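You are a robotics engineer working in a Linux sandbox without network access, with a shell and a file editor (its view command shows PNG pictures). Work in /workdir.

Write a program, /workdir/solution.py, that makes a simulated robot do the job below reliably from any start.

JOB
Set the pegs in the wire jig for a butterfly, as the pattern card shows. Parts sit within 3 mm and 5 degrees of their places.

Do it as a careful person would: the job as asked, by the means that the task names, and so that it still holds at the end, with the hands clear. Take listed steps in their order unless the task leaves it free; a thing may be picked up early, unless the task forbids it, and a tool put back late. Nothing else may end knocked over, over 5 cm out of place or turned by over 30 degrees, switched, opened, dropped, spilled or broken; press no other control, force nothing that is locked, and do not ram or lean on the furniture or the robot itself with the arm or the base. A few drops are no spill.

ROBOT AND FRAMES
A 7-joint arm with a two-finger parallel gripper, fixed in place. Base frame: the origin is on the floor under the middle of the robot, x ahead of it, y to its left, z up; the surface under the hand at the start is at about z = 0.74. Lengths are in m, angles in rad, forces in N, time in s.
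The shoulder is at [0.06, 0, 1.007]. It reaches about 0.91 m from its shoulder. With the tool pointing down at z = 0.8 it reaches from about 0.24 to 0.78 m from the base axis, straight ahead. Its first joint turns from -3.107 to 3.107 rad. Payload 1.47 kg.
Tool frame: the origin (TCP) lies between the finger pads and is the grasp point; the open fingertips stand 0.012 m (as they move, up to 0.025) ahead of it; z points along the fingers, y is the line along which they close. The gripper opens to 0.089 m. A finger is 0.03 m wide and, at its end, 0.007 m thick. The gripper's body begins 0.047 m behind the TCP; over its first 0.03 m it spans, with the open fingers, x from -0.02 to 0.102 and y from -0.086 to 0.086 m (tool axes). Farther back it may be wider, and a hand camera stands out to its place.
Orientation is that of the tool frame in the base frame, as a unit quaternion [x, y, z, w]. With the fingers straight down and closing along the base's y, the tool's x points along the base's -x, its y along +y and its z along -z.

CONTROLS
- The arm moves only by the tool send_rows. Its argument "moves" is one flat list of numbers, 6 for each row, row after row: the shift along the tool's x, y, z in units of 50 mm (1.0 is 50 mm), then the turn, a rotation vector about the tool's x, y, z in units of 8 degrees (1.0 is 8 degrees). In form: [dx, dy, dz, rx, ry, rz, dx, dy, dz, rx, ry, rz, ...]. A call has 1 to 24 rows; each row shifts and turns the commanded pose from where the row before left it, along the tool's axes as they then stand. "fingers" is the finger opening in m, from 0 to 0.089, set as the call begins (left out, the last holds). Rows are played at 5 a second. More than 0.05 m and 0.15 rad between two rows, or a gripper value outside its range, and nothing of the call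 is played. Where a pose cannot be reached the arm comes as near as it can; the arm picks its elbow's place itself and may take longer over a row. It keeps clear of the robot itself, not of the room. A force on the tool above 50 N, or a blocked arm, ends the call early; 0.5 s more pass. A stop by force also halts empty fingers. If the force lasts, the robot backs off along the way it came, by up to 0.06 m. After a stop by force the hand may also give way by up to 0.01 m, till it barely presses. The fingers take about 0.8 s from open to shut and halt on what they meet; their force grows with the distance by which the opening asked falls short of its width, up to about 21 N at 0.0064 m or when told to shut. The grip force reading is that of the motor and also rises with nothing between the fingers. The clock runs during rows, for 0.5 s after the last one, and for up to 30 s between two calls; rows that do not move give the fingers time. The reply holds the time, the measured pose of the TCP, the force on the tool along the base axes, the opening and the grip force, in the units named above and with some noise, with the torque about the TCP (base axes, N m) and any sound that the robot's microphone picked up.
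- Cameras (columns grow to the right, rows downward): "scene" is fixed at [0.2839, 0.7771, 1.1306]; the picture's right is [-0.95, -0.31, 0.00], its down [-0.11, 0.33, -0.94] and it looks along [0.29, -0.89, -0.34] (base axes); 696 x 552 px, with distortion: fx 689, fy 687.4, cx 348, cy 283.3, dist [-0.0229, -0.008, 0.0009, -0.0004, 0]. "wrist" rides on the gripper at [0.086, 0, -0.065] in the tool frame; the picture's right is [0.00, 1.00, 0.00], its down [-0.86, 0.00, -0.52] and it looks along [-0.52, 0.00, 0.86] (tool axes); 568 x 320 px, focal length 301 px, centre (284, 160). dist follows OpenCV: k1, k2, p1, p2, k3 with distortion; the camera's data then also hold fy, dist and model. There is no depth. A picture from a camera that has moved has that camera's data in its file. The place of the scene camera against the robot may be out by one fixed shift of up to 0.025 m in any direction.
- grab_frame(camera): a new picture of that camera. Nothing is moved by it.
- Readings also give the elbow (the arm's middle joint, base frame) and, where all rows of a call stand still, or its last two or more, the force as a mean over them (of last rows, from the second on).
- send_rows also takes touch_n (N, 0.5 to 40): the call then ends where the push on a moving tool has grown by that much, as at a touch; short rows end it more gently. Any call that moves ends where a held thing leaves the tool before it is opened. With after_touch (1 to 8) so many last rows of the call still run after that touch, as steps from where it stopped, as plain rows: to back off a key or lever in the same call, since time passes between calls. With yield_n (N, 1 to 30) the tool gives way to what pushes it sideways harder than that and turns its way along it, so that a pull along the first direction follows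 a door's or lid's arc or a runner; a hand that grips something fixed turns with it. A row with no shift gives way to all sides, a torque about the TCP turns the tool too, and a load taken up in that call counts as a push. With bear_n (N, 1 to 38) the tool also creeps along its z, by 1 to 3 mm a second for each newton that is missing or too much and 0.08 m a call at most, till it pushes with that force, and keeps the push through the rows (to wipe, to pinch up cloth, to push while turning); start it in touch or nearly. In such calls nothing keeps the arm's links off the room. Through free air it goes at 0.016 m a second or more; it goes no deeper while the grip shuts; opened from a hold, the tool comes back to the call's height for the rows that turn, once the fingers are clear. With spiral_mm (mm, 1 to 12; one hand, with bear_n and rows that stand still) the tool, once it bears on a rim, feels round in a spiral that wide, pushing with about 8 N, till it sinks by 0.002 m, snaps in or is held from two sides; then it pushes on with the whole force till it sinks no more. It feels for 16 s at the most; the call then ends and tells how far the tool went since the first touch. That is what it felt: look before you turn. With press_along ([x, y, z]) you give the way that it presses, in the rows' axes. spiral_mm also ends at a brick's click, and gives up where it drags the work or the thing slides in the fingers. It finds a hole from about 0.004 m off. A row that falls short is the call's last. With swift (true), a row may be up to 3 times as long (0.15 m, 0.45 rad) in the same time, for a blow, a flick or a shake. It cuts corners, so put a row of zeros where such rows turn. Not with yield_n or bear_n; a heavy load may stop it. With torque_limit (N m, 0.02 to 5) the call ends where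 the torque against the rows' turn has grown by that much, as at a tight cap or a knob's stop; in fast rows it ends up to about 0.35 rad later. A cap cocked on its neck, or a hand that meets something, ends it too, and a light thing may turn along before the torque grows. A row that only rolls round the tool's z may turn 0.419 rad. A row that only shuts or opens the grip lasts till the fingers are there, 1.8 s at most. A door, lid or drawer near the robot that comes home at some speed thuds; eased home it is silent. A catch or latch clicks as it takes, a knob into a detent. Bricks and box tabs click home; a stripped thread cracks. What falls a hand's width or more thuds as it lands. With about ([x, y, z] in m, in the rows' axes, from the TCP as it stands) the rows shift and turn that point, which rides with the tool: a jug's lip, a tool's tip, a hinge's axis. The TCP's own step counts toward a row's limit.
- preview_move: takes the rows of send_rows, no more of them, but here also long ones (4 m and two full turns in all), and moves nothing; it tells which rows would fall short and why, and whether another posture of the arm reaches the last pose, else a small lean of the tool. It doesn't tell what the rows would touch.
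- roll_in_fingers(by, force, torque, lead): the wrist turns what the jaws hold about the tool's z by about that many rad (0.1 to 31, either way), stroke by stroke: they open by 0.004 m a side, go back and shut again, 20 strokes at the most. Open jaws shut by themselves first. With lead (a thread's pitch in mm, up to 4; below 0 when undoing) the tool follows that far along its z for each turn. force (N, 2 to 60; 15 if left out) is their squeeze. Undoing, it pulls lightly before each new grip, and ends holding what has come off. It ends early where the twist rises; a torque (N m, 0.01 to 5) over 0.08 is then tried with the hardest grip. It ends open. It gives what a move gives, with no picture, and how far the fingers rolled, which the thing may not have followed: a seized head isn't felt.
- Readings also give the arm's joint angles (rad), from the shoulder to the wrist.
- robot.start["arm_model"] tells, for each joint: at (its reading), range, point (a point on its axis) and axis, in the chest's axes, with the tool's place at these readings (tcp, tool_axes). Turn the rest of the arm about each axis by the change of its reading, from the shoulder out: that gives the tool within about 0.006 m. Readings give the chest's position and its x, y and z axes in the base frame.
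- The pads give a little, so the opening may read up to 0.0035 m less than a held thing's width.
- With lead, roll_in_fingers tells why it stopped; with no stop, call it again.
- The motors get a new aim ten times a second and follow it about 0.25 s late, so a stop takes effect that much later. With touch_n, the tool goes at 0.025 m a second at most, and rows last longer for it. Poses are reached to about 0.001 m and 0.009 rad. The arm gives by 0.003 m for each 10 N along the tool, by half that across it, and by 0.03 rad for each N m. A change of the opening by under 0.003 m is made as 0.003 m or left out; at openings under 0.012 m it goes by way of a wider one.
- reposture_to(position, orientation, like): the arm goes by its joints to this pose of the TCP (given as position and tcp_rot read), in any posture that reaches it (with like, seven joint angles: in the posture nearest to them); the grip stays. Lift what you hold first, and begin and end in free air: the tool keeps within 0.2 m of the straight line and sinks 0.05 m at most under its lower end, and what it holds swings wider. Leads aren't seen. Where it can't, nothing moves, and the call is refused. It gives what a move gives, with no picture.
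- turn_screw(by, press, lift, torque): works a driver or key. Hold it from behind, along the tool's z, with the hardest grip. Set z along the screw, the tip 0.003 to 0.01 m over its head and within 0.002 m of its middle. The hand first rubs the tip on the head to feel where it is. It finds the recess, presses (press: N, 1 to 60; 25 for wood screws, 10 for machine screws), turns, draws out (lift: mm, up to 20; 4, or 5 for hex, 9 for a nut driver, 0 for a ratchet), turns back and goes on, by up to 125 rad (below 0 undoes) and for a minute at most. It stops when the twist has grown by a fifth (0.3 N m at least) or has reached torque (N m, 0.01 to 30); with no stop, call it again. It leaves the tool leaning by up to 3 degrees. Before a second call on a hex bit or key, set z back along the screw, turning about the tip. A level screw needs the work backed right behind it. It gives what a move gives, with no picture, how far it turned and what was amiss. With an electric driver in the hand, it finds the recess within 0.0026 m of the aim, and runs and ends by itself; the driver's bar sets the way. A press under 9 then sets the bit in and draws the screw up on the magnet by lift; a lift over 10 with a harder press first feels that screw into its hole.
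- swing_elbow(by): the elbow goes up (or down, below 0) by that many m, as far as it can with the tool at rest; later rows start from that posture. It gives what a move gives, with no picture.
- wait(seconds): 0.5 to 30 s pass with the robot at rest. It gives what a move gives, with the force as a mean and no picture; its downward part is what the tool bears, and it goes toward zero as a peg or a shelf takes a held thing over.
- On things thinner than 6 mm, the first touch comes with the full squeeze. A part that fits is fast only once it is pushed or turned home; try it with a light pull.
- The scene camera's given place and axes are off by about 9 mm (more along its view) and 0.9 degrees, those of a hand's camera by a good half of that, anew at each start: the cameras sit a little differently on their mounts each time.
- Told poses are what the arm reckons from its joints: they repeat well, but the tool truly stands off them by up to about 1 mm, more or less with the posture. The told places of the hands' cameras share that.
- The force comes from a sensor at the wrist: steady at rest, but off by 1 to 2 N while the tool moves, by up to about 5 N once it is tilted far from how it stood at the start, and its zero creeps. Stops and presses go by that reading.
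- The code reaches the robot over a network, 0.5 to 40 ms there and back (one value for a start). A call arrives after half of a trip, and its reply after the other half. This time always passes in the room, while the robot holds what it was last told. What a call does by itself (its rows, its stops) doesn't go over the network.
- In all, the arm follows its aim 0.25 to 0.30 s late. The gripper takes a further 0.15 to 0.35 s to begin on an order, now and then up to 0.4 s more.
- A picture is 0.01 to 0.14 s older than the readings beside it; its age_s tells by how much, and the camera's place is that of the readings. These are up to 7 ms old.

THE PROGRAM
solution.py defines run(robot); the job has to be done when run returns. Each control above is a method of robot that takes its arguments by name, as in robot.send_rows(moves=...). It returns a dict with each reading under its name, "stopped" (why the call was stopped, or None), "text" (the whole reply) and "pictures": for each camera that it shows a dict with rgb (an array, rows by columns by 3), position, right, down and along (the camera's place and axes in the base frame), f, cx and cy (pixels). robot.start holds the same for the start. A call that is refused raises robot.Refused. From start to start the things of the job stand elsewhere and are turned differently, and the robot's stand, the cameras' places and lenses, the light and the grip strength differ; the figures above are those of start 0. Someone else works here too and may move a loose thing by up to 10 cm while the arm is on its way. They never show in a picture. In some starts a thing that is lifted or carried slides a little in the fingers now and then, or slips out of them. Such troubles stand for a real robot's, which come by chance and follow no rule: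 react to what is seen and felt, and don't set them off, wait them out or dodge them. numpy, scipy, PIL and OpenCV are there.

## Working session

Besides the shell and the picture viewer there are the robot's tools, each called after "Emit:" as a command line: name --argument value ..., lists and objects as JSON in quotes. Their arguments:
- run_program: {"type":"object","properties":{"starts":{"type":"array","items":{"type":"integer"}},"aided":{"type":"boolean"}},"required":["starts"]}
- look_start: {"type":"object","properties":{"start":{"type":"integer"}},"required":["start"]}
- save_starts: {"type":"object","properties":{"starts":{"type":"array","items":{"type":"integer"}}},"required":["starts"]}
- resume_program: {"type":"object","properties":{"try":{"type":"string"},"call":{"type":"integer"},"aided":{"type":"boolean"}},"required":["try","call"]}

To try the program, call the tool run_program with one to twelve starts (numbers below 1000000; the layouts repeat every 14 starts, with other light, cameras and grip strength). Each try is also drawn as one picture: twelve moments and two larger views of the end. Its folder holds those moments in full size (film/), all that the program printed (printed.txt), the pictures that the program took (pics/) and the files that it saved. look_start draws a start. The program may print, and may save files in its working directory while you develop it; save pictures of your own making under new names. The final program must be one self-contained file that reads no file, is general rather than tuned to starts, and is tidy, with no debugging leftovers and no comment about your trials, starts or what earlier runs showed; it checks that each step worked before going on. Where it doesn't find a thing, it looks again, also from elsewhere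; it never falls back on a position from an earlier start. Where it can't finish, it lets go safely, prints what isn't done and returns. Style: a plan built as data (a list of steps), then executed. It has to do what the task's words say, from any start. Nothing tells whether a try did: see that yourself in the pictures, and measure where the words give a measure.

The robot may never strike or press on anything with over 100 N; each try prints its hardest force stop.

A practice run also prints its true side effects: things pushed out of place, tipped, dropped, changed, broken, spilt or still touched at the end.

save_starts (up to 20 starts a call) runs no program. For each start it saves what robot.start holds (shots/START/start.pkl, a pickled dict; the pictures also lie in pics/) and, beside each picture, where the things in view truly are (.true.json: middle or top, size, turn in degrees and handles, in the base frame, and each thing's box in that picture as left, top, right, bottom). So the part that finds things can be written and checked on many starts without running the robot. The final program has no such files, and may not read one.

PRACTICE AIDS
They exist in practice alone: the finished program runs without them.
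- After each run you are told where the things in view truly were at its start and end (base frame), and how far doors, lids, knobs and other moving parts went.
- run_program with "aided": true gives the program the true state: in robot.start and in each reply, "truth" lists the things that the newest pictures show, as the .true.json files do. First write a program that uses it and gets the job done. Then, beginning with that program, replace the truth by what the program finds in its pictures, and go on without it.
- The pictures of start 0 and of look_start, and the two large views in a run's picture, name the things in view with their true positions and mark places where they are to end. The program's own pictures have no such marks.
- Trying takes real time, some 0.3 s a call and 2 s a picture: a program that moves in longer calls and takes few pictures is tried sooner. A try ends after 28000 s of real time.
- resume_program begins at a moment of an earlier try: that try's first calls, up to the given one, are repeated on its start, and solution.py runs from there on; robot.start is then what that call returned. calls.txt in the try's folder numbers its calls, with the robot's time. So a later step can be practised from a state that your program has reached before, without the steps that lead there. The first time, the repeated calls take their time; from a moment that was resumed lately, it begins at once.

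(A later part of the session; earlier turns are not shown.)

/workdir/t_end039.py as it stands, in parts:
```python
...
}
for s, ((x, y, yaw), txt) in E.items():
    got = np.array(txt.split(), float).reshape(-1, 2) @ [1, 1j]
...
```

```bash
cd /workdir && cat src/e_arm.py src/f_plan.py
```

```text
# ---------------------------------------------------------------- moving

LONGEST_SWING = 0.65


class Arm:
    """The robot's controls, with moves given as poses in the base frame."""

    def __init__(self, robot):
        self.robot = robot
        self.reply = robot.start
        self.kinematics = Kinematics(robot.start)
        self.aim = Pose(self.pose.p, self.kinematics.tool.R)
        self.calibration = Calibration(self.aim.inverse() @ told_camera(robot.start["pictures"]["wrist"]))

    @property
    def pose(self):
        return Pose(np.array(self.reply["position"], float), Rotation.from_quat(self.reply["tcp_rot"]).as_matrix())

    @property
    def joints(self):
        return np.array(self.reply["joint angles"], float)

    @property
    def opening(self):
        return self.reply["gripper_width"]

    def picture(self):
        time.sleep(0.3)
        picture = self.robot.grab_frame(camera="wrist")["pictures"]["wrist"]
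        return View(picture, self.opening, self.calibration)

    def rest(self, seconds=0.5):
        self.reply = self.robot.wait(seconds=seconds)

    def fingers(self, opening):
        self.reply = self.robot.send_rows(moves=[0.0] * 18, fingers=float(np.clip(opening, 0, FULL_OPENING)))

    def move(self, goal, step=0.03, **options):
        """Go along a straight line. Returns why the arm stopped on the way, or None."""
        start = self.aim
        shift, spin = goal.p - start.p, turn_vector(start.R.T @ goal.R)
        count = int(max(1, np.ceil(np.linalg.norm(shift) / step), np.ceil(np.linalg.norm(spin) / 0.12)))
        rows = [np.r_[shift @ start.R @ turn(spin * i / count) / 0.05, spin / (8 * DEG)] / count for i in range(count)]
        for first in range(0, count, 24):
            self.reply = self.robot.send_rows(moves=np.ravel(rows[first:first + 24]).tolist(), **options)
            if self.reply["stopped"]:
                self.aim = self.pose
                if "on the row's line" in self.reply["stopped"] and np.linalg.norm(spin) < 0.01:
                    self.aim = Pose(start.p + unit(shift) * np.dot(self.pose.p - start.p, unit(shift)), goal.R)
                return self.reply["stopped"]
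        self.aim = goal
        return None

    def swing(self, goal, joints):
        """Go by the joints through free air. Returns why the arm stopped on the way, or None.

        The way is cut into short stretches, as the robot may take a detour of its own on a long one.
        """
        length = max(np.abs(joints - self.joints).max() / LONGEST_SWING, np.linalg.norm(goal.p - self.aim.p) / 0.25)
        postures = np.linspace(self.joints, joints, int(length) + 2)[1:]
        for pose, posture in zip(self.kinematics.poses(postures)[:-1] + [goal], postures):
            if stopped := self.stretch(pose, posture):
                return stopped
        return None

    def stretch(self, pose, posture):
        """Go a short way by the joints, or along a straight line if the posture is too far off or is refused."""
        if np.abs(posture - self.joints).max() < 1.4 * LONGEST_SWING:
            with suppress(self.robot.Refused):
                self.reply = self.robot.reposture_to(position=pose.p.tolist(), like=posture.tolist(),
                                                     orientation=Rotation.from_matrix(pose.R).as_quat().tolist())
                self.aim = self.pose if self.reply["stopped"] else pose
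                return self.reply["stopped"]
        return self.move(pose)

    def press(self, rows, **options):
        """Press gently straight down for so many rows."""
        down = (-self.aim.R[2]).tolist()
        self.reply = self.robot.send_rows(moves=[0.0] * 6 * rows, bear_n=4, press_along=down, **options)
        self.aim = Pose(self.pose.p, self.aim.R)
# ---------------------------------------------------------------- planning grips and ways

CRUISE = 60 * MM
GRIP_PLAY = 10 * MM
PLACING_WEIGHT = 2


def stacked(poses, points):
    """The tool's points in the base frame, for each of the poses."""
    return np.array([pose.outward(points) for pose in poses])


def body_points(opening, held):
    return hand_corners(opening) if held is None else np.vstack([hand_corners(opening), held.surface()])


def clearance(poses, opening, table, boxes, pegs=()):
    """For each pose of the tool, how far the hand and its jaws' gap stay from boxes, pegs and the work area's sides."""
    corners = stacked(poses, hand_corners(opening))
    room = WORK_WIDTH - np.abs(corners[..., 1] - table.middle[1]).max(axis=1)
    for box in boxes:
        room = np.minimum(room, box.distance(corners).min(axis=1))
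    points = np.vstack([box.outline() for box in boxes] + [peg.surface() for peg in pegs] + [np.zeros((1, 3))])
    local = np.array([pose.inward(points) for pose in poses])
    gap = (-15 * MM, -opening / 2, -47 * MM), (15 * MM, opening / 2, fingertip(opening))
    for low, high in finger_boxes(opening) + BODY_BOXES + [gap]:
        near = np.nonzero(((local > np.array(low) - 0.03) & (local < np.array(high) + 0.03)).all(axis=2))
        np.minimum.at(room, near[0], box_distance(local[near], low, high))
    return room


def aloft(pose, opening, held, table):
    """The pose lifted till the hand and what it holds are above everything on the table."""
    return pose.shifted(UP * max(0, table.z + CRUISE - pose.outward(body_points(opening, held))[:, 2].min()))


def in_free_air(poses, opening, held, table, slack=10 * MM):
    """For each pose, whether the hand and what it holds are above the things on the table and clear of the card."""
    points, card = stacked(poses, body_points(opening, held)), [table.card] if table.card else []
    room = np.min([clearance(poses, opening, table, card)] + [box.distance(points).min(axis=1) for box in card], axis=0)
    return (points[..., 2].min(axis=1) > table.z + CRUISE - slack) & (room > 20 * MM - slack)


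def next_stop(kinematics, start, goal, opening, held, table):
    """The goal, or a stop on the way to it, that the joints reach through free air; or None. All are (pose, joints).

    A stop is the posture halfway, with the base turned, the shoulder raised and the elbow bent as far as is needed.
    """
    changes = np.array([(base, -shoulder, 0, elbow, 0, 0, 0) for base in (0, 0.08, -0.08, 0.2, -0.2)
                        for shoulder in np.arange(0, 0.7, 0.05) for elbow in (0, 0.15, -0.15, 0.3, 0.5)])
    changes = changes[np.argsort(np.linalg.norm(changes, axis=1))]
    for _ in range(8):
        if in_free_air(kinematics.path(start[1], goal[1], 13), opening, held, table).all():
            return goal
        postures = (start[1] + goal[1]) / 2 + changes
        poses = kinematics.poses(postures)
        usable = in_free_air(poses, opening, held, table, -15 * MM) & kinematics.within_limits(postures)
        if not usable.any():
            break
        goal = poses[usable.argmax()], postures[usable.argmax()]
    return None


def tool_pose(peg, held, like):
    """The tool's pose, turned as little as may be from those axes, at which the held peg is where this peg is."""
    axis = like @ held.axis
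    R = turn(unit(np.cross(axis, peg.axis)) * angle_between(axis, peg.axis)) @ like
    return Pose(peg.middle - R @ held.middle, R)


def tool_poses(peg, held):
    """Such poses all round the peg's axis, as far as the fingers point more down than sideways."""
    first = np.c_[(*across(peg.axis), peg.axis)] @ np.c_[(*across(held.axis), held.axis)].T
    return [Pose(peg.middle - R @ held.middle, R) for R in turn(np.outer(np.arange(0, 360, 15) * DEG, peg.axis)) @ first
            if R[2, 2] < -np.cos(62 * DEG) and abs(R[2, 1]) < np.sin(35 * DEG)]


def drawn_back(pose):
    """The pose from which the open fingers slide down past a peg to this one."""
    closing = pose.R[:, 1]
    return pose.shifted(25 * MM * unit(UP - closing[2] * closing))


def grip_width(held):
    """The opening of the fingers on a peg that is given in the tool's frame."""
    return np.ptp(held.surface()[:, 1])


def by_its_sides(held):
    return abs(held.axis[1]) < 0.1


def side_grips(colour, slant):
    """Ways to hold a peg by the sides of its head, with its pin at that angle to the fingers, as (cost, held peg)."""
    tip, axis = fingertip(2 * HEAD_RADIUS[colour]), np.array([np.sin(slant), 0, np.cos(slant)])
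    middles = np.array([(x * MM, 0, tip - back * MM) for x in range(-12, 13, 2) for back in range(-4, 11)])
    line = middles[:, None] + axis * np.linspace(-0.5, 0.5, 41)[:, None] * HEAD_LENGTH
    between = (np.abs(line[..., 0]) < 14 * MM) & (line[..., 2] < tip - 0.3 * MM)
    length = between.mean(axis=1) * HEAD_LENGTH
    depth = np.where(between, np.minimum(tip - line[..., 2], 15 * MM - np.abs(line[..., 0])), 0).max(axis=1)
    cost = (np.maximum(13 * MM - length, 0) / (5 * MM)) ** 2 + (np.maximum(6 * MM - depth, 0) / (3 * MM)) ** 2
    cost += 0.4 * np.abs(middles[:, 0]) / (12 * MM)
    return [(cost[i], Peg(colour, middles[i], axis)) for i in np.flatnonzero((length > 6.5 * MM) & (depth > 3 * MM))]


def end_grips(colour, direction):
    """Ways to hold a peg between its ends, with its pin in that direction, for one that lies too near a wall."""
    peg = Peg(colour, np.zeros(3), heading(direction))
    x, y, _ = peg.surface().T
    middle = np.array([0, -(y.max() + y.min()) / 2, fingertip(np.ptp(y)) - min(peg.radius - 1.2 * MM, 7 * MM)])
    return [(3 + 3 * abs(peg.axis[0]) + abs(shift) / (12 * MM), replace(peg, middle=middle + [shift, 0, 0]))
            for shift in np.arange(-16, 17, 4) * MM
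            if (between := np.abs(x + shift) < 14 * MM).any() and np.ptp(y[between]) > np.ptp(y) - MM]


def fitting_grips(peg, goal, table):
    """A choice of grips that keep the fingers off the flat tops under the peg and under its goal, the best first."""
    families = [side_grips(peg.colour, slant) for slant in np.arange(-180, 180, 15) * DEG]
    families += [end_grips(peg.colour, (way + skew) * DEG) for way in (90, -90) for skew in range(-60, 61, 15)]
    choice = []
    for options in filter(None, families):
        middles, corners = np.array([held.middle for _, held in options]), hand_corners(grip_width(options[0][1]))
        gaps, leans = [], 0
        for place, weight in ((peg, 1), (goal, PLACING_WEIGHT)):
            poses = tool_poses(place, options[0][1])
            if poses:
                R = min(poses, key=lambda pose: pose.R[2, 2]).R
                gaps.append(place.middle[2] + (corners @ R[2]).min() - middles @ R[2] - table.height(place.middle))
                leans += weight * lean_cost(R)
        if len(gaps) == 2:
            gap = np.min(gaps, axis=0)
            costs = np.array([cost for cost, _ in options]) + 0.5 * np.maximum(1 - gap / (2.5 * MM), 0) ** 2
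            kept = []
            for i in np.argsort(costs):
                if gap[i] > 0.8 * MM and all(np.linalg.norm(middles[i] - middles[k]) > 3.5 * MM for k in kept):
                    kept.append(i)
            choice += [(costs[i] + leans, costs[i], options[i][1]) for i in kept[:7]]
    return sorted(choice, key=lambda grip: grip[0])


def lean_cost(R):
    return (np.arccos(np.clip(-R[2, 2], -1, 1)) / (45 * DEG)) ** 2 + 2 * R[2, 1] ** 2


def rate_poses(kinematics, place, held, opening, table, others):
    """The usable tool poses for a held peg at that place, with their joint angles and their costs."""
    poses = tool_poses(place, held)
    poses = [pose for pose in poses if pose.outward(hand_corners(opening))[:, 2].min() > table.z + 0.5 * MM]
    if not poses:
        return [], np.zeros((0, 7)), np.zeros(0)
    room = np.minimum(clearance(poses, opening, table, table.boxes, others), 0.02)
    lifted = [aloft(drawn_back(pose), opening, held, table) for pose in poses]
    usable = (room > 1.5 * MM) & in_free_air(lifted, FULL_OPENING, held, table, 5 * MM)
    joints = np.zeros((len(poses), 7))
    if usable.any():
        postures, reached = kinematics.solve(poses + lifted)
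        joints, high = np.split(postures, 2)
        usable &= reached.reshape(2, -1).all(axis=0) & (np.abs(joints - high).max(axis=1) < 0.6)
    costs = np.array([lean_cost(pose.R) + 3 * table.failures_at(pose) for pose in poses])
    costs += 1.5 * np.maximum(1 - room / (7 * MM), 0) ** 2 + 0.2 * (1 - room / 0.02)
    return [pose for pose, fine in zip(poses, usable) if fine], joints[usable], costs[usable]


@dataclass
class Carry:
    """How one peg gets from where it is to its goal with a single grip."""
    cost: float
    goal: Peg
    held: Peg
    opening: float
    pick: Pose
    place: Pose


def plan_carry(kinematics, peg, goal, table, limit=np.inf):
    """The cheapest carry of a peg to that goal, if there is one that costs less than the limit."""
    others, best = table.without([peg]).pegs, None
    if any(other.gap(goal) < MM for other in others):
        return None
    for least, grip_cost, held in fitting_grips(peg, goal, table):
        if least > limit - 0.45:
            break
        for play in (GRIP_PLAY, GRIP_PLAY / 2):
            opening = grip_width(held) + play
            picks, pick_joints, pick_costs = rate_poses(kinematics, peg, held, opening, table, others)
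            if picks:
                break
        else:
            continue
        release = grip_width(held) + GRIP_PLAY
        places, place_joints, place_costs = rate_poses(kinematics, goal, held, release, table, others)
        costs = pick_costs[:, None] + PLACING_WEIGHT * place_costs + grip_cost + (play < GRIP_PLAY)
        costs += 0.1 * np.abs(pick_joints[:, None] - place_joints).max(axis=2)
        if costs.size and costs.min() < limit:
            i, k = np.unravel_index(costs.argmin(), costs.shape)
            limit, best = costs.min(), Carry(costs.min(), goal, held, opening, picks[i], places[k])
    return best


def free_spots(table, near):
    """Points on the bare table in front of the things, those with the most room and nearest to a point first."""
    spots = np.array([(table.middle[0] - back, table.middle[1] + y, table.z)
                      for back in (0.17, 0.21) for y in np.arange(-0.28, 0.29, 0.07)])
    room = np.min([thing.distance(spots) for thing in table.boxes + table.pegs], axis=0)
    costs = np.maximum(0.07 - room, 0) * 20 + np.linalg.norm(spots - near, axis=1)
    return spots[np.argsort(costs + [0.2 * table.failures_near(spot) for spot in spots])]


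def standing_at(spot, colour):
    return Peg(colour, spot + UP * (PIN_LENGTH + HEAD_LENGTH / 2), -UP)


def lying_at(spots, colour):
    """A peg laid on each of the spots in two ways that let a leaning hand take it from behind."""
    return [Peg(colour, spot + UP * HEAD_RADIUS[colour], heading(np.arctan2(spot[1], spot[0]) + side * DEG))
            for spot in spots for side in (45, -45)]


def plan_step(kinematics, peg, seat, table):
    """The next carry for a peg: into its hole if one grip does that well, else to a spot where it is easier to take."""
    seat = replace(seat, middle=seat.middle + 2 * MM * UP)
    best = plan_carry(kinematics, peg, seat, table)
    if best and best.cost < 4:
        return best
    spots, limit = free_spots(table, peg.middle)[:3], best.cost - 3 if best else np.inf
    standing, rest = standing_at(spots[0], peg.colour), table.without([peg])
    if not plan_carry(kinematics, standing, seat, rest):
        return best
    for goal in [standing] + lying_at(spots, peg.colour):
        first = plan_carry(kinematics, peg, goal, table, limit)
        second = first and plan_carry(kinematics, goal, seat, rest, limit + 3 - first.cost)
        if second:
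            limit, best = first.cost + second.cost - 4, first
        elif first and not best and goal is not standing and plan_carry(kinematics, goal, standing, rest):
            limit, best = first.cost + 5, first
    return best


def plan_clearing(kinematics, peg, seat, table):
    """A neighbour that keeps a peg from its hole, and the carry that takes it out of the way; or None."""
    def gap(other):
        return min(peg.gap(other), other.gap(seat)) if other in table.loose else peg.gap(other)
    near = sorted((other for other in table.pegs if other is not peg and gap(other) < 0.04), key=gap)
    if near and plan_step(kinematics, peg, seat, table.without(near)):
        for other in near:
            spots = free_spots(table, other.middle)[:1]
            for goal in [standing_at(spots[0], other.colour)] + lying_at(spots, other.colour):
                if carry := plan_carry(kinematics, other, goal, table):
                    return other, carry
    return None
```

Emit:
run_program --starts '[212,213,314,315,316,317,318,319,320,321,322,323]'

```text
start 212: the program ran to its end; ended at 829 s after 584 calls; force stops 0; side effects: none; picture: runs/040_start212/film.png
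truly, at the start (base frame, m): wire jig middle [0.708, 0.03, 0.748], turned -90.0 degrees; yellow jig peg middle [0.612, 0.312, 0.755], turned -160.0 degrees; yellow jig peg middle [0.615, -0.275, 0.754], turned -129.0 degrees; blue jig peg middle [0.615, -0.174, 0.755], turned 86.0 degrees; blue jig peg middle [0.617, 0.364, 0.755], turned -81.0 degrees; red jig peg middle [0.636, 0.168, 0.755], turned 14.0 degrees; red jig peg middle [0.62, -0.34, 0.755], turned -122.0 degrees; red jig peg middle [0.774, 0.248, 0.748], turned -88.0 degrees; red jig peg middle [0.762, -0.236, 0.755], turned -108.0 degrees; black jig peg middle [0.62, 0.222, 0.755], turned 102.0 degrees; black jig peg middle [0.656, -0.347, 0.755], turned 128.0 degrees; black jig peg middle [0.675, 0.178, 0.755], turned 44.0 degrees; black jig peg middle [0.759, -0.144, 0.755], turned -121.0 degrees; black jig peg middle [0.624, 0.266, 0.755], turned -146.0 degrees; black jig peg middle [0.647, -0.111, 0.755], turned 57.0 degrees; dark peg block middle [0.688, -0.23, 0.749], turned -90.0 degrees
truly, at the end (base frame, m): wire jig middle [0.708, 0.03, 0.748], turned -90.0 degrees; yellow jig peg middle [0.73, 0.096, 0.761], turned -150.0 degrees; yellow jig peg middle [0.73, -0.036, 0.761], turned -33.0 degrees; blue jig peg middle [0.664, -0.014, 0.761], turned 118.0 degrees; blue jig peg middle [0.664, 0.074, 0.761], turned -120.0 degrees; red jig peg middle [0.73, 0.03, 0.761], turned 45.0 degrees; red jig peg middle [0.686, 0.118, 0.761], turned -76.0 degrees; red jig peg middle [0.686, -0.058, 0.761], turned -149.0 degrees; red jig peg middle [0.642, 0.03, 0.761], turned -53.0 degrees; black jig peg middle [0.774, 0.008, 0.761], turned 104.0 degrees; black jig peg middle [0.774, -0.058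, 0.761], turned 80.0 degrees; black jig peg middle [0.774, 0.052, 0.761], turned -21.0 degrees; black jig peg middle [0.774, 0.118, 0.761], turned -90.0 degrees; black jig peg middle [0.708, 0.008, 0.761], turned -139.0 degrees; black jig peg middle [0.708, 0.052, 0.761], turned 84.0 degrees; pattern card middle [0.952, 0.045, 0.873], turned -96.0 degrees
All pegs stand in the jig as the card shows.

start 213: the program ran to its end; ended at 899 s after 646 calls; force stops 0; side effects: none; picture: runs/040_start213/film.png
truly, at the start (base frame, m): wire jig middle [0.608, 0.03, 0.748], turned -90.0 degrees; yellow jig peg middle [0.522, 0.27, 0.755], turned 99.0 degrees; yellow jig peg middle [0.673, -0.17, 0.755], turned -122.0 degrees; blue jig peg middle [0.512, -0.249, 0.755], turned -169.0 degrees; blue jig peg middle [0.641, 0.175, 0.755], turned -167.0 degrees; red jig peg middle [0.558, 0.365, 0.763], turned -90.0 degrees; red jig peg middle [0.671, -0.245, 0.748], turned 76.0 degrees; red jig peg middle [0.521, 0.214, 0.755], turned 88.0 degrees; red jig peg middle [0.628, -0.243, 0.763], turned -95.0 degrees; black jig peg middle [0.664, 0.302, 0.755], turned 41.0 degrees; black jig peg middle [0.512, -0.16, 0.755], turned -67.0 degrees; black jig peg middle [0.678, 0.227, 0.745], turned -88.0 degrees; black jig peg middle [0.665, -0.297, 0.745], turned -89.0 degrees; black jig peg middle [0.513, 0.331, 0.755], turned 79.0 degrees; black jig peg middle [0.534, -0.12, 0.755], turned -81.0 degrees; dark peg block middle [0.6, -0.24, 0.749], turned -95.0 degrees
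truly, at the end (base frame, m): wire jig middle [0.608, 0.03, 0.748], turned -90.0 degrees; yellow jig peg middle [0.63, -0.036, 0.761], turned 55.0 degrees; yellow jig peg middle [0.63, 0.097, 0.761], turned -111.0 degrees; blue jig peg middle [0.564, 0.074, 0.761], turned -106.0 degrees; blue jig peg middle [0.564, -0.013, 0.761], turned -165.0 degrees; red jig peg middle [0.63, 0.03, 0.761], turned -118.0 degrees; red jig peg middle [0.586, -0.058, 0.761], turned 87.0 degrees; red jig peg middle [0.586, 0.118, 0.761], turned 65.0 degrees; red jig peg middle [0.542, 0.031, 0.761], turned -94.0 degrees; black jig peg middle [0.608, 0.008, 0.761], turned 23.0 degrees; black jig peg middle [0.674, 0.008, 0.761], turned -15.0 degrees; black jig peg middle [0.674, 0.118, 0.761], turned -88.0 degrees; black jig peg middle [0.674, -0.058, 0.761], turned -28.0 degrees; black jig peg middle [0.608, 0.052, 0.761], turned 19.0 degrees; black jig peg middle [0.674, 0.052, 0.761], turned -85.0 degrees; pattern card middle [0.852, 0.105, 0.873], turned -96.0 degrees
All pegs stand in the jig as the card shows.

start 314: the program ran to its end; ended at 929 s after 653 calls; force stops 0; side effects: none; picture: runs/040_start314/film.png
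truly, at the start (base frame, m): wire jig middle [0.658, -0.02, 0.748], turned -90.0 degrees; yellow jig peg middle [0.666, 0.24, 0.763], turned -90.0 degrees; yellow jig peg middle [0.567, -0.389, 0.755], turned -169.0 degrees; blue jig peg middle [0.566, -0.283, 0.755], turned -36.0 degrees; blue jig peg middle [0.712, 0.2, 0.755], turned -73.0 degrees; red jig peg middle [0.638, 0.125, 0.748], turned 173.0 degrees; red jig peg middle [0.693, -0.158, 0.755], turned 30.0 degrees; red jig peg middle [0.713, 0.29, 0.755], turned 44.0 degrees; red jig peg middle [0.567, -0.228, 0.748], turned 92.0 degrees; black jig peg middle [0.565, 0.227, 0.755], turned 166.0 degrees; black jig peg middle [0.708, -0.229, 0.745], turned -87.0 degrees; black jig peg middle [0.69, 0.355, 0.745], turned -2.0 degrees; black jig peg middle [0.568, -0.324, 0.755], turned 75.0 degrees; black jig peg middle [0.714, 0.337, 0.755], turned 167.0 degrees; black jig peg middle [0.578, -0.162, 0.755], turned -84.0 degrees; pale peg block middle [0.638, 0.24, 0.749], turned -90.0 degrees
truly, at the end (base frame, m): wire jig middle [0.658, -0.02, 0.748], turned -90.0 degrees; yellow jig peg middle [0.68, -0.086, 0.761], turned -134.0 degrees; yellow jig peg middle [0.68, 0.047, 0.761], turned -104.0 degrees; blue jig peg middle [0.614, -0.063, 0.761], turned 23.0 degrees; blue jig peg middle [0.614, 0.024, 0.761], turned -101.0 degrees; red jig peg middle [0.592, -0.02, 0.761], turned 118.0 degrees; red jig peg middle [0.68, -0.019, 0.761], turned 47.0 degrees; red jig peg middle [0.636, 0.069, 0.761], turned 6.0 degrees; red jig peg middle [0.636, -0.108, 0.761], turned -117.0 degrees; black jig peg middle [0.658, -0.041, 0.761], turned -177.0 degrees; black jig peg middle [0.724, -0.108, 0.761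], turned -4.0 degrees; black jig peg middle [0.724, 0.068, 0.761], turned 138.0 degrees; black jig peg middle [0.724, -0.041, 0.761], turned 131.0 degrees; black jig peg middle [0.724, 0.003, 0.761], turned 138.0 degrees; black jig peg middle [0.658, 0.002, 0.761], turned -56.0 degrees; pattern card middle [0.901, -0.004, 0.873], turned -81.0 degrees
All pegs stand in the jig as the card shows.

start 315: the program ran to its end; ended at 904 s after 637 calls; force stops 0; side effects: none; picture: runs/040_start315/film.png
truly, at the start (base frame, m): wire jig middle [0.658, -0.02, 0.748], turned -90.0 degrees; yellow jig peg middle [0.666, 0.24, 0.763], turned -90.0 degrees; yellow jig peg middle [0.707, -0.178, 0.754], turned 83.0 degrees; blue jig peg middle [0.666, -0.34, 0.763], turned -90.0 degrees; blue jig peg middle [0.758, 0.319, 0.755], turned -5.0 degrees; red jig peg middle [0.608, 0.315, 0.763], turned -90.0 degrees; red jig peg middle [0.711, -0.401, 0.755], turned -99.0 degrees; red jig peg middle [0.563, 0.215, 0.755], turned -70.0 degrees; red jig peg middle [0.715, -0.312, 0.755], turned 171.0 degrees; black jig peg middle [0.605, 0.359, 0.745], turned 172.0 degrees; black jig peg middle [0.564, -0.284, 0.755], turned 13.0 degrees; black jig peg middle [0.576, 0.337, 0.755], turned -6.0 degrees; black jig peg middle [0.563, -0.235, 0.755], turned 141.0 degrees; black jig peg middle [0.709, 0.268, 0.755], turned -4.0 degrees; black jig peg middle [0.712, -0.254, 0.755], turned -170.0 degrees
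truly, at the end (base frame, m): wire jig middle [0.658, -0.02, 0.748], turned -90.0 degrees; yellow jig peg middle [0.68, 0.046, 0.761], turned -106.0 degrees; yellow jig peg middle [0.68, -0.086, 0.761], turned 65.0 degrees; blue jig peg middle [0.614, 0.024, 0.761], turned -105.0 degrees; blue jig peg middle [0.614, -0.064, 0.761], turned 92.0 degrees; red jig peg middle [0.68, -0.02, 0.761], turned -124.0 degrees; red jig peg middle [0.636, 0.068, 0.761], turned -94.0 degrees; red jig peg middle [0.592, -0.02, 0.761], turned -106.0 degrees; red jig peg middle [0.636, -0.108, 0.761], turned -150.0 degrees; black jig peg middle [0.724, -0.108, 0.761], turned 82.0 degrees; black jig peg middle [0.724, 0.002, 0.761], turned 57.0 degrees; black jig peg middle [0.658, -0.042, 0.761], turned -39.0 degrees; black jig peg middle [0.724, -0.042, 0.761], turned 140.0 degrees; black jig peg middle [0.658, 0.002, 0.761], turned -9.0 degrees; black jig peg middle [0.724, 0.068, 0.761], turned -122.0 degrees; pale peg block middle [0.638, 0.239, 0.749], turned -90.0 degrees
All pegs stand in the jig as the card shows.

start 316: the program ran to its end; ended at 946 s after 682 calls; force stops 0; side effects: none; picture: runs/040_start316/film.png
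truly, at the start (base frame, m): wire jig middle [0.708, 0.03, 0.748], turned -90.0 degrees; yellow jig peg middle [0.668, 0.177, 0.755], turned -151.0 degrees; yellow jig peg middle [0.617, -0.352, 0.755], turned 112.0 degrees; blue jig peg middle [0.613, -0.169, 0.755], turned -28.0 degrees; blue jig peg middle [0.713, 0.44, 0.755], turned 124.0 degrees; red jig peg middle [0.761, 0.176, 0.755], turned -32.0 degrees; red jig peg middle [0.612, -0.265, 0.755], turned 107.0 degrees; red jig peg middle [0.616, 0.224, 0.755], turned -92.0 degrees; red jig peg middle [0.618, -0.297, 0.755], turned 89.0 degrees; black jig peg middle [0.614, 0.406, 0.755], turned 152.0 degrees; black jig peg middle [0.746, -0.35, 0.755], turned 32.0 degrees; black jig peg middle [0.726, 0.18, 0.755], turned 173.0 degrees; black jig peg middle [0.664, -0.351, 0.755], turned -103.0 degrees; black jig peg middle [0.764, 0.22, 0.755], turned -17.0 degrees; black jig peg middle [0.724, -0.111, 0.755], turned 86.0 degrees; pale peg block middle [0.688, 0.29, 0.749], turned -90.0 degrees
truly, at the end (base frame, m): wire jig middle [0.708, 0.03, 0.748], turned -90.0 degrees; yellow jig peg middle [0.73, 0.096, 0.761], turned -157.0 degrees; yellow jig peg middle [0.73, -0.036, 0.761], turned 138.0 degrees; blue jig peg middle [0.664, 0.074, 0.761], turned -5.0 degrees; blue jig peg middle [0.664, -0.014, 0.761], turned 176.0 degrees; red jig peg middle [0.686, -0.058, 0.761], turned -68.0 degrees; red jig peg middle [0.686, 0.118, 0.761], turned 101.0 degrees; red jig peg middle [0.73, 0.03, 0.761], turned 89.0 degrees; red jig peg middle [0.642, 0.03, 0.761], turned 149.0 degrees; black jig peg middle [0.774, 0.052, 0.761], turned 147.0 degrees; black jig peg middle [0.774, 0.008, 0.761],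 turned 44.0 degrees; black jig peg middle [0.774, -0.057, 0.761], turned 164.0 degrees; black jig peg middle [0.774, 0.118, 0.761], turned -38.0 degrees; black jig peg middle [0.708, 0.008, 0.761], turned -43.0 degrees; black jig peg middle [0.708, 0.052, 0.761], turned 102.0 degrees; pale peg block middle [0.688, 0.29, 0.749], turned -90.0 degrees
Looking again: a yellow peg isn't where it was.
All pegs stand in the jig as the card shows.

start 317: the program ran to its end; ended at 747 s after 546 calls; force stops 0; side effects: none; picture: runs/040_start317/film.png
truly, at the start (base frame, m): wire jig middle [0.658, -0.02, 0.748], turned -90.0 degrees; yellow jig peg middle [0.652, 0.118, 0.754], turned -20.0 degrees; yellow jig peg middle [0.705, -0.23, 0.755], turned -138.0 degrees; blue jig peg middle [0.714, -0.305, 0.752], turned -65.0 degrees; blue jig peg middle [0.709, 0.353, 0.755], turned -146.0 degrees; red jig peg middle [0.608, 0.315, 0.763], turned -90.0 degrees; red jig peg middle [0.562, -0.226, 0.755], turned 99.0 degrees; red jig peg middle [0.714, 0.133, 0.755], turned -157.0 degrees; red jig peg middle [0.612, -0.392, 0.755], turned -123.0 degrees; black jig peg middle [0.565, 0.337, 0.755], turned -41.0 degrees; black jig peg middle [0.71, -0.374, 0.755], turned -24.0 degrees; black jig peg middle [0.562, 0.143, 0.755], turned -116.0 degrees; black jig peg middle [0.696, -0.162, 0.755], turned 146.0 degrees; black jig peg middle [0.563, 0.26, 0.755], turned -7.0 degrees; black jig peg middle [0.66, -0.159, 0.755], turned -74.0 degrees; dark peg block middle [0.638, -0.28, 0.749], turned -90.0 degrees
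truly, at the end (base frame, m): wire jig middle [0.658, -0.02, 0.748], turned -90.0 degrees; yellow jig peg middle [0.68, 0.047, 0.761], turned 0.0 degrees; yellow jig peg middle [0.68, -0.086, 0.761], turned -160.0 degrees; blue jig peg middle [0.614, -0.064, 0.761], turned -71.0 degrees; blue jig peg middle [0.614, 0.024, 0.761], turned -148.0 degrees; red jig peg middle [0.636, 0.068, 0.761], turned -133.0 degrees; red jig peg middle [0.636, -0.108, 0.761], turned 110.0 degrees; red jig peg middle [0.592, -0.02, 0.761], turned 147.0 degrees; red jig peg middle [0.68, -0.02, 0.761], turned -31.0 degrees; black jig peg middle [0.724, -0.042, 0.761], turned -111.0 degrees; black jig peg middle [0.724, -0.108, 0.761], turned 20.0 degrees; black jig peg middle [0.724, 0.068, 0.761], turned -81.0 degrees; black jig peg middle [0.658, 0.002, 0.761], turned 146.0 degrees; black jig peg middle [0.724, 0.002, 0.761], turned -17.0 degrees; black jig peg middle [0.658, -0.042, 0.761], turned -64.0 degrees; pattern card middle [0.901, 0.04, 0.873], turned -94.0 degrees
All pegs stand in the jig as the card shows.

start 318: the program ran to its end; ended at 1003 s after 711 calls; force stops 0; side effects: none; picture: runs/040_start318/film.png
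truly, at the start (base frame, m): wire jig middle [0.608, 0.13, 0.748], turned -90.0 degrees; yellow jig peg middle [0.616, 0.39, 0.763], turned -90.0 degrees; yellow jig peg middle [0.512, -0.17, 0.754], turned 17.0 degrees; blue jig peg middle [0.661, -0.018, 0.755], turned 112.0 degrees; blue jig peg middle [0.597, 0.508, 0.755], turned -10.0 degrees; red jig peg middle [0.513, 0.372, 0.755], turned 3.0 degrees; red jig peg middle [0.664, -0.133, 0.755], turned 6.0 degrees; red jig peg middle [0.512, 0.441, 0.755], turned -65.0 degrees; red jig peg middle [0.574, -0.003, 0.748], turned 123.0 degrees; black jig peg middle [0.639, 0.271, 0.755], turned -43.0 degrees; black jig peg middle [0.512, -0.227, 0.755], turned 23.0 degrees; black jig peg middle [0.511, 0.501, 0.755], turned 111.0 degrees; black jig peg middle [0.662, -0.243, 0.755], turned -109.0 degrees; black jig peg middle [0.637, 0.509, 0.755], turned -19.0 degrees; black jig peg middle [0.526, -0.033, 0.755], turned -41.0 degrees; pale peg block middle [0.588, 0.39, 0.749], turned -90.0 degrees
truly, at the end (base frame, m): wire jig middle [0.608, 0.13, 0.748], turned -90.0 degrees; yellow jig peg middle [0.63, 0.196, 0.761], turned -101.0 degrees; yellow jig peg middle [0.63, 0.064, 0.761], turned -3.0 degrees; blue jig peg middle [0.564, 0.086, 0.761], turned 57.0 degrees; blue jig peg middle [0.564, 0.174, 0.761], turned 12.0 degrees; red jig peg middle [0.586, 0.218, 0.761], turned -29.0 degrees; red jig peg middle [0.542, 0.13, 0.761], turned 46.0 degrees; red jig peg middle [0.586, 0.042, 0.761], turned -133.0 degrees; red jig peg middle [0.63, 0.13, 0.761], turned -155.0 degrees; black jig peg middle [0.608, 0.152, 0.761], turned -41.0 degrees; black jig peg middle [0.674, 0.108, 0.761], turned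 96.0 degrees; black jig peg middle [0.674, 0.152, 0.761], turned 100.0 degrees; black jig peg middle [0.674, 0.218, 0.761], turned -43.0 degrees; black jig peg middle [0.674, 0.042, 0.761], turned -11.0 degrees; black jig peg middle [0.608, 0.108, 0.761], turned 3.0 degrees; pattern card middle [0.85, 0.139, 0.873], turned -84.0 degrees
Looking again: the blue peg has moved.
All pegs stand in the jig as the card shows.

start 319: the program ran to its end; ended at 1021 s after 724 calls; force stops 0; side effects: none; picture: runs/040_start319/film.png
truly, at the start (base frame, m): wire jig middle [0.597, 0.157, 0.748], turned -8.0 degrees; yellow jig peg middle [0.704, 0.349, 0.755], turned 40.0 degrees; yellow jig peg middle [0.587, -0.242, 0.755], turned -104.0 degrees; blue jig peg middle [0.713, -0.124, 0.755], turned 162.0 degrees; blue jig peg middle [0.528, 0.297, 0.755], turned 4.0 degrees; red jig peg middle [0.628, 0.511, 0.748], turned 179.0 degrees; red jig peg middle [0.564, -0.134, 0.755], turned -178.0 degrees; red jig peg middle [0.662, 0.51, 0.755], turned 72.0 degrees; red jig peg middle [0.666, -0.13, 0.763], turned -90.0 degrees; black jig peg middle [0.562, 0.471, 0.755], turned -87.0 degrees; black jig peg middle [0.582, -0.012, 0.755], turned -66.0 degrees; black jig peg middle [0.567, 0.41, 0.755], turned 12.0 degrees; black jig peg middle [0.715, -0.026, 0.745], turned 107.0 degrees; black jig peg middle [0.564, 0.377, 0.755], turned -100.0 degrees; black jig peg middle [0.568, -0.058, 0.745], turned -89.0 degrees; dark peg block middle [0.638, -0.13, 0.749], turned -90.0 degrees
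truly, at the end (base frame, m): wire jig middle [0.597, 0.157, 0.748], turned -8.0 degrees; yellow jig peg middle [0.666, 0.17, 0.761], turned 33.0 degrees; yellow jig peg middle [0.535, 0.188, 0.761], turned 4.0 degrees; blue jig peg middle [0.547, 0.12, 0.761], turned -102.0 degrees; blue jig peg middle [0.635, 0.107, 0.761], turned -163.0 degrees; red jig peg middle [0.681, 0.123, 0.761], turned -146.0 degrees; red jig peg middle [0.507, 0.148, 0.761], turned -157.0 degrees; red jig peg middle [0.6, 0.179, 0.761], turned 77.0 degrees; red jig peg middle [0.588, 0.092, 0.761], turned -64.0 degrees; black jig peg middle [0.585, 0.226, 0.761], turned -139.0 degrees; black jig peg middle [0.575, 0.161, 0.761], turned -35.0 degrees; black jig peg middle [0.619, 0.154, 0.761], turned -30.0 degrees; black jig peg middle [0.519, 0.235, 0.761], turned 77.0 degrees; black jig peg middle [0.628, 0.22, 0.761], turned -126.0 degrees; black jig peg middle [0.694, 0.21, 0.761], turned 93.0 degrees; pale peg block middle [0.638, 0.39, 0.749], turned -90.0 degrees
All pegs stand in the jig as the card shows.

start 320: the program ran to its end; ended at 1066 s after 753 calls; force stops 0; side effects: none; picture: runs/040_start320/film.png
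truly, at the start (base frame, m): wire jig middle [0.658, 0.08, 0.748], turned -90.0 degrees; yellow jig peg middle [0.666, 0.34, 0.763], turned -90.0 degrees; yellow jig peg middle [0.544, -0.149, 0.758], turned -85.0 degrees; blue jig peg middle [0.666, -0.24, 0.763], turned -90.0 degrees; blue jig peg middle [0.686, 0.497, 0.755], turned 51.0 degrees; red jig peg middle [0.562, 0.351, 0.755], turned 139.0 degrees; red jig peg middle [0.714, -0.279, 0.755], turned -128.0 degrees; red jig peg middle [0.694, 0.221, 0.755], turned 76.0 degrees; red jig peg middle [0.572, -0.264, 0.755], turned 1.0 degrees; black jig peg middle [0.568, 0.279, 0.755], turned -159.0 degrees; black jig peg middle [0.563, -0.074, 0.755], turned -151.0 degrees; black jig peg middle [0.61, 0.455, 0.755], turned -153.0 degrees; black jig peg middle [0.57, -0.227, 0.755], turned 33.0 degrees; black jig peg middle [0.653, 0.223, 0.755], turned 176.0 degrees; black jig peg middle [0.639, -0.304, 0.745], turned -2.0 degrees
truly, at the end (base frame, m): wire jig middle [0.658, 0.08, 0.748], turned -90.0 degrees; yellow jig peg middle [0.68, 0.147, 0.761], turned -122.0 degrees; yellow jig peg middle [0.68, 0.014, 0.761], turned 168.0 degrees; blue jig peg middle [0.614, 0.125, 0.761], turned -22.0 degrees; blue jig peg middle [0.614, 0.036, 0.761], turned -26.0 degrees; red jig peg middle [0.592, 0.08, 0.761], turned 92.0 degrees; red jig peg middle [0.636, 0.168, 0.761], turned -45.0 degrees; red jig peg middle [0.68, 0.081, 0.761], turned 97.0 degrees; red jig peg middle [0.636, -0.008, 0.761], turned 0.0 degrees; black jig peg middle [0.658, 0.058, 0.761], turned -147.0 degrees; black jig peg middle [0.724, 0.102, 0.761], turned 154.0 degrees; black jig peg middle [0.724, 0.168, 0.761], turned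 169.0 degrees; black jig peg middle [0.724, 0.058, 0.761], turned 108.0 degrees; black jig peg middle [0.658, 0.103, 0.761], turned 166.0 degrees; black jig peg middle [0.724, -0.008, 0.761], turned -134.0 degrees; pattern card middle [0.895, 0.085, 0.873], turned -83.0 degrees
Looking again: a black peg isn't where it was.
All pegs stand in the jig as the card shows.

start 321: the program ran to its end; ended at 993 s after 695 calls; force stops 0; side effects: none; picture: runs/040_start321/film.png
truly, at the start (base frame, m): wire jig middle [0.708, -0.02, 0.748], turned -90.0 degrees; yellow jig peg middle [0.748, 0.361, 0.755], turned -92.0 degrees; yellow jig peg middle [0.716, -0.22, 0.763], turned -90.0 degrees; blue jig peg middle [0.6, -0.316, 0.752], turned 92.0 degrees; blue jig peg middle [0.764, 0.232, 0.755], turned -113.0 degrees; red jig peg middle [0.614, 0.282, 0.755], turned -177.0 degrees; red jig peg middle [0.661, -0.169, 0.755], turned -9.0 degrees; red jig peg middle [0.695, 0.126, 0.755], turned -121.0 degrees; red jig peg middle [0.716, -0.28, 0.763], turned -90.0 degrees; black jig peg middle [0.657, 0.128, 0.755], turned 168.0 degrees; black jig peg middle [0.616, -0.236, 0.755], turned -64.0 degrees; black jig peg middle [0.612, 0.123, 0.755], turned -172.0 degrees; black jig peg middle [0.666, -0.4, 0.755], turned 4.0 degrees; black jig peg middle [0.678, 0.357, 0.755], turned 1.0 degrees; black jig peg middle [0.701, -0.158, 0.755], turned 84.0 degrees
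truly, at the end (base frame, m): wire jig middle [0.708, -0.02, 0.748], turned -90.0 degrees; yellow jig peg middle [0.73, -0.086, 0.761], turned -152.0 degrees; yellow jig peg middle [0.73, 0.046, 0.761], turned -59.0 degrees; blue jig peg middle [0.663, -0.064, 0.761], turned -116.0 degrees; blue jig peg middle [0.664, 0.025, 0.761], turned -151.0 degrees; red jig peg middle [0.642, -0.02, 0.761], turned -168.0 degrees; red jig peg middle [0.73, -0.02, 0.761], turned -105.0 degrees; red jig peg middle [0.686, 0.068, 0.761], turned -65.0 degrees; red jig peg middle [0.685, -0.108, 0.761], turned -41.0 degrees; black jig peg middle [0.774, 0.068, 0.761], turned -177.0 degrees; black jig peg middle [0.774, -0.042, 0.761], turned -72.0 degrees; black jig peg middle [0.708, 0.002, 0.761], turned 157.0 degrees; black jig peg middle [0.774, -0.108, 0.761], turned 12.0 degrees; black jig peg middle [0.774, 0.002, 0.761], turned -52.0 degrees; black jig peg middle [0.708, -0.042, 0.761], turned 86.0 degrees; pattern card middle [0.962, 0.09, 0.873], turned -89.0 degrees
Looking again: the arm was stopped on its way (the held thing left the tool; the commanded pose is now the measured one).
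All pegs stand in the jig as the card shows.

start 322: the program ran to its end; ended at 811 s after 580 calls; force stops 0; side effects: none; picture: runs/040_start322/film.png
truly, at the start (base frame, m): wire jig middle [0.575, 0.012, 0.748], turned -172.0 degrees; yellow jig peg middle [0.654, 0.235, 0.755], turned -58.0 degrees; yellow jig peg middle [0.613, -0.392, 0.755], turned 173.0 degrees; blue jig peg middle [0.625, -0.158, 0.755], turned -51.0 degrees; blue jig peg middle [0.545, 0.357, 0.755], turned -50.0 degrees; red jig peg middle [0.649, 0.35, 0.755], turned 117.0 degrees; red jig peg middle [0.663, -0.276, 0.755], turned 52.0 degrees; red jig peg middle [0.616, 0.18, 0.763], turned -90.0 degrees; red jig peg middle [0.518, -0.274, 0.748], turned 87.0 degrees; black jig peg middle [0.513, 0.313, 0.755], turned 140.0 degrees; black jig peg middle [0.518, -0.241, 0.755], turned -126.0 degrees; black jig peg middle [0.518, 0.223, 0.745], turned 93.0 degrees; black jig peg middle [0.518, -0.354, 0.745], turned 89.0 degrees; black jig peg middle [0.661, 0.174, 0.755], turned 23.0 degrees; black jig peg middle [0.518, -0.311, 0.755], turned -21.0 degrees; dark peg block middle [0.588, -0.28, 0.749], turned -90.0 degrees
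truly, at the end (base frame, m): wire jig middle [0.575, 0.012, 0.748], turned -172.0 degrees; yellow jig peg middle [0.512, -0.019, 0.761], turned -83.0 degrees; yellow jig peg middle [0.644, 0.0, 0.761], turned -157.0 degrees; blue jig peg middle [0.526, 0.05, 0.761], turned -58.0 degrees; blue jig peg middle [0.613, 0.062, 0.761], turned -56.0 degrees; red jig peg middle [0.565, 0.078, 0.761], turned 118.0 degrees; red jig peg middle [0.659, 0.047, 0.761], turned 87.0 degrees; red jig peg middle [0.578, -0.009, 0.761], turned -115.0 degrees; red jig peg middle [0.485, 0.022, 0.761], turned -154.0 degrees; black jig peg middle [0.597, 0.016, 0.761], turned 84.0 degrees; black jig peg middle [0.606, -0.05, 0.761], turned -83.0 degrees; black jig peg middle [0.497, -0.065, 0.761], turned -58.0 degrees; black jig peg middle [0.672, -0.041, 0.761], turned -140.0 degrees; black jig peg middle [0.563, -0.056, 0.761], turned 0.0 degrees; black jig peg middle [0.553, 0.009, 0.761], turned 40.0 degrees; pale peg block middle [0.588, 0.24, 0.749], turned -90.0 degrees
All pegs stand in the jig as the card shows.

start 323: the program ran to its end; ended at 1226 s after 871 calls; force stops 0; side effects: none; picture: runs/040_start323/film.png
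truly, at the start (base frame, m): wire jig middle [0.616, 0.05, 0.748], turned -4.0 degrees; yellow jig peg middle [0.719, 0.248, 0.754], turned -16.0 degrees; yellow jig peg middle [0.694, -0.112, 0.754], turned 102.0 degrees; blue jig peg middle [0.666, -0.29, 0.763], turned -90.0 degrees; blue jig peg middle [0.642, 0.403, 0.755], turned 12.0 degrees; red jig peg middle [0.693, 0.412, 0.755], turned 108.0 degrees; red jig peg middle [0.713, -0.289, 0.755], turned -153.0 degrees; red jig peg middle [0.566, 0.364, 0.755], turned 20.0 degrees; red jig peg middle [0.568, -0.219, 0.755], turned -55.0 degrees; black jig peg middle [0.567, 0.261, 0.745], turned -102.0 degrees; black jig peg middle [0.608, -0.155, 0.763], turned -90.0 degrees; black jig peg middle [0.585, 0.169, 0.745], turned -176.0 degrees; black jig peg middle [0.71, -0.328, 0.755], turned 55.0 degrees; black jig peg middle [0.712, 0.36, 0.755], turned -25.0 degrees; black jig peg middle [0.563, -0.128, 0.755], turned -131.0 degrees; pale peg block middle [0.638, 0.29, 0.749], turned -90.0 degrees
truly, at the end (base frame, m): wire jig middle [0.616, 0.05, 0.748], turned -4.0 degrees; yellow jig peg middle [0.552, 0.077, 0.761], turned -82.0 degrees; yellow jig peg middle [0.684, 0.067, 0.761], turned 61.0 degrees; blue jig peg middle [0.657, 0.003, 0.761], turned -44.0 degrees; blue jig peg middle [0.569, 0.01, 0.761], turned 13.0 degrees; red jig peg middle [0.618, 0.072, 0.761], turned 131.0 degrees; red jig peg middle [0.527, 0.035, 0.761], turned -90.0 degrees; red jig peg middle [0.611, -0.016, 0.761], turned -11.0 degrees; red jig peg middle [0.702, 0.021, 0.761], turned 80.0 degrees; black jig peg middle [0.709, 0.109, 0.761], turned 41.0 degrees; black jig peg middle [0.638, 0.049, 0.761],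 turned -51.0 degrees; black jig peg middle [0.594, 0.052, 0.761], turned 162.0 degrees; black jig peg middle [0.599, 0.118, 0.761], turned 125.0 degrees; black jig peg middle [0.643, 0.114, 0.761], turned -79.0 degrees; black jig peg middle [0.533, 0.123, 0.761], turned -83.0 degrees; pale peg block middle [0.638, 0.29, 0.749], turned -90.0 degrees
Looking again: the arm was stopped on its way (the held thing left the tool; the commanded pose is now the measured one).
Looking again: the black peg isn't rightly between the fingers.
Looking again: the blue peg isn't rightly between the fingers.
All pegs stand in the jig as the card shows.
```

```bash
cd /workdir
python3 - <<'EOF'
import re
src = open("t_end039.py").read()
head, tail = src[:src.index("E = {")], src[src.index("for s, (("):]
E = '''E = {
212: ((.708,.03,-90), ".73 .096 .73 -.036 .664 -.014 .664 .074 .73 .03 .686 .118 .686 -.058 .642 .03 .774 .008 .774 -.058 .774 .052 .774 .118 .708 .008 .708 .052"),
213: ((.608,.03,-90), ".63 -.036 .63 .097 .564 .074 .564 -.013 .63 .03 .586 -.058 .586 .118 .542 .031 .608 .008 .674 .008 .674 .118 .674 -.058 .608 .052 .674 .052"),
314: ((.658,-.02,-90), ".68 -.086 .68 .047 .614 -.063 .614 .024 .592 -.02 .68 -.019 .636 .069 .636 -.108 .658 -.041 .724 -.108 .724 .068 .724 -.041 .724 .003 .658 .002"),
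315: ((.658,-.02,-90), ".68 .046 .68 -.086 .614 .024 .614 -.064 .68 -.02 .636 .068 .592 -.02 .636 -.108 .724 -.108 .724 .002 .658 -.042 .724 -.042 .658 .002 .724 .068"),
316: ((.708,.03,-90), ".73 .096 .73 -.036 .664 .074 .664 -.014 .686 -.058 .686 .118 .73 .03 .642 .03 .774 .052 .774 .008 .774 -.057 .774 .118 .708 .008 .708 .052"),
317: ((.658,-.02,-90), ".68 .047 .68 -.086 .614 -.064 .614 .024 .636 .068 .636 -.108 .592 -.02 .68 -.02 .724 -.042 .724 -.108 .724 .068 .658 .002 .724 .002 .658 -.042"),
318: ((.608,.13,-90), ".63 .196 .63 .064 .564 .086 .564 .174 .586 .218 .542 .13 .586 .042 .63 .13 .608 .152 .674 .108 .674 .152 .674 .218 .674 .042 .608 .108"),
319: ((.597,.157,-8), ".666 .17 .535 .188 .547 .12 .635 .107 .681 .123 .507 .148 .6 .179 .588 .092 .585 .226 .575 .161 .619 .154 .519 .235 .628 .22 .694 .21"),
320: ((.658,.08,-90), ".68 .147 .68 .014 .614 .125 .614 .036 .592 .08 .636 .168 .68 .081 .636 -.008 .658 .058 .724 .102 .724 .168 .724 .058 .658 .103 .724 -.008"),
321: ((.708,-.02,-90), ".73 -.086 .73 .046 .663 -.064 .664 .025 .642 -.02 .73 -.02 .686 .068 .685 -.108 .774 .068 .774 -.042 .708 .002 .774 -.108 .774 .002 .708 -.042"),
322: ((.575,.012,-172), ".512 -.019 .644 .0 .526 .05 .613 .062 .565 .078 .659 .047 .578 -.009 .485 .022 .597 .016 .606 -.05 .497 -.065 .672 -.041 .563 -.056 .553 .009"),
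323: ((.616,.05,-4), ".552 .077 .684 .067 .657 .003 .569 .01 .618 .072 .527 .035 .611 -.016 .702 .021 .709 .109 .638 .049 .594 .052 .599 .118 .643 .114 .533 .123"),
}
'''
open("t_end040.py", "w").write(head + E + tail)
EOF
python3 t_end040.py; cmp solution.py runs/040_start323/solution.py && echo "solution.py is the tested file"
for s in 316 318 320 321 323; do echo "== $s"; for c in $(grep -E " wait$" runs/040_start$s/calls.txt | awk 'NR%2==1{print $1}'); do sed -n "$((c-11)),$((c))p" runs/040_start$s/calls.txt | awk '{printf "%s:%s:%s ", $1, $2, substr($4,1,4)}'; echo; done; done
```

```text
212 14 worst 0.0 mm
213 14 worst 1.0 mm
314 14 worst 1.0 mm
315 14 worst 0.0 mm
316 14 worst 1.0 mm
317 14 worst 1.0 mm
318 14 worst 0.0 mm
319 14 worst 1.0 mm
320 14 worst 1.0 mm
321 14 worst 1.0 mm
322 14 worst 1.0 mm
323 14 worst 1.0 mm
solution.py is the tested file
== 316
352:486.3:repo 353:487.6:repo 354:489.6:repo 355:491.7:repo 356:492.0:grab 357:494.7:repo 358:495.9:repo 359:497.3:repo 360:499.2:repo 361:500.5:repo 362:500.8:grab 363:503.4:wait 
== 318
251:369.2:repo 252:370.7:repo 253:372.1:repo 254:373.5:repo 255:373.8:grab 256:375.6:repo 257:377.6:repo 258:378.0:grab 259:381.9:repo 260:384.0:repo 261:384.3:grab 262:385.3:wait 
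== 320
444:640.2:send 445:641.1:send 446:641.9:send 447:643.7:send 448:644.0:grab 449:645.8:repo 450:647.2:repo 451:647.5:grab 452:649.4:repo 453:650.9:repo 454:651.2:grab 455:652.9:wait 
== 321
302:420.3:send 303:421.8:send 304:423.7:send 305:424.8:send 306:425.8:repo 307:426.7:repo 308:427.0:grab 309:428.3:repo 310:429.5:repo 311:429.8:grab 312:431.5:repo 313:432.6:wait 
== 323
224:322.9:repo 225:324.1:repo 226:325.5:repo 227:325.9:grab 228:328.0:send 229:328.9:send 230:330.5:send 231:332.1:send 232:333.2:send 233:334.6:repo 234:335.9:repo 235:337.0:wait 
388:553.4:grab 389:555.6:send 390:556.4:send 391:557.9:send 392:559.5:send 393:560.7:send 394:562.5:repo 395:563.4:repo 396:563.7:grab 397:565.3:send 398:567.1:send 399:568.1:wait 
487:691.2:send 488:692.1:send 489:693.7:send 490:695.2:send 491:696.4:send 492:698.5:repo 493:700.5:repo 494:700.8:grab 495:702.4:send 496:704.4:send 497:704.9:send 498:705.9:wait 
```

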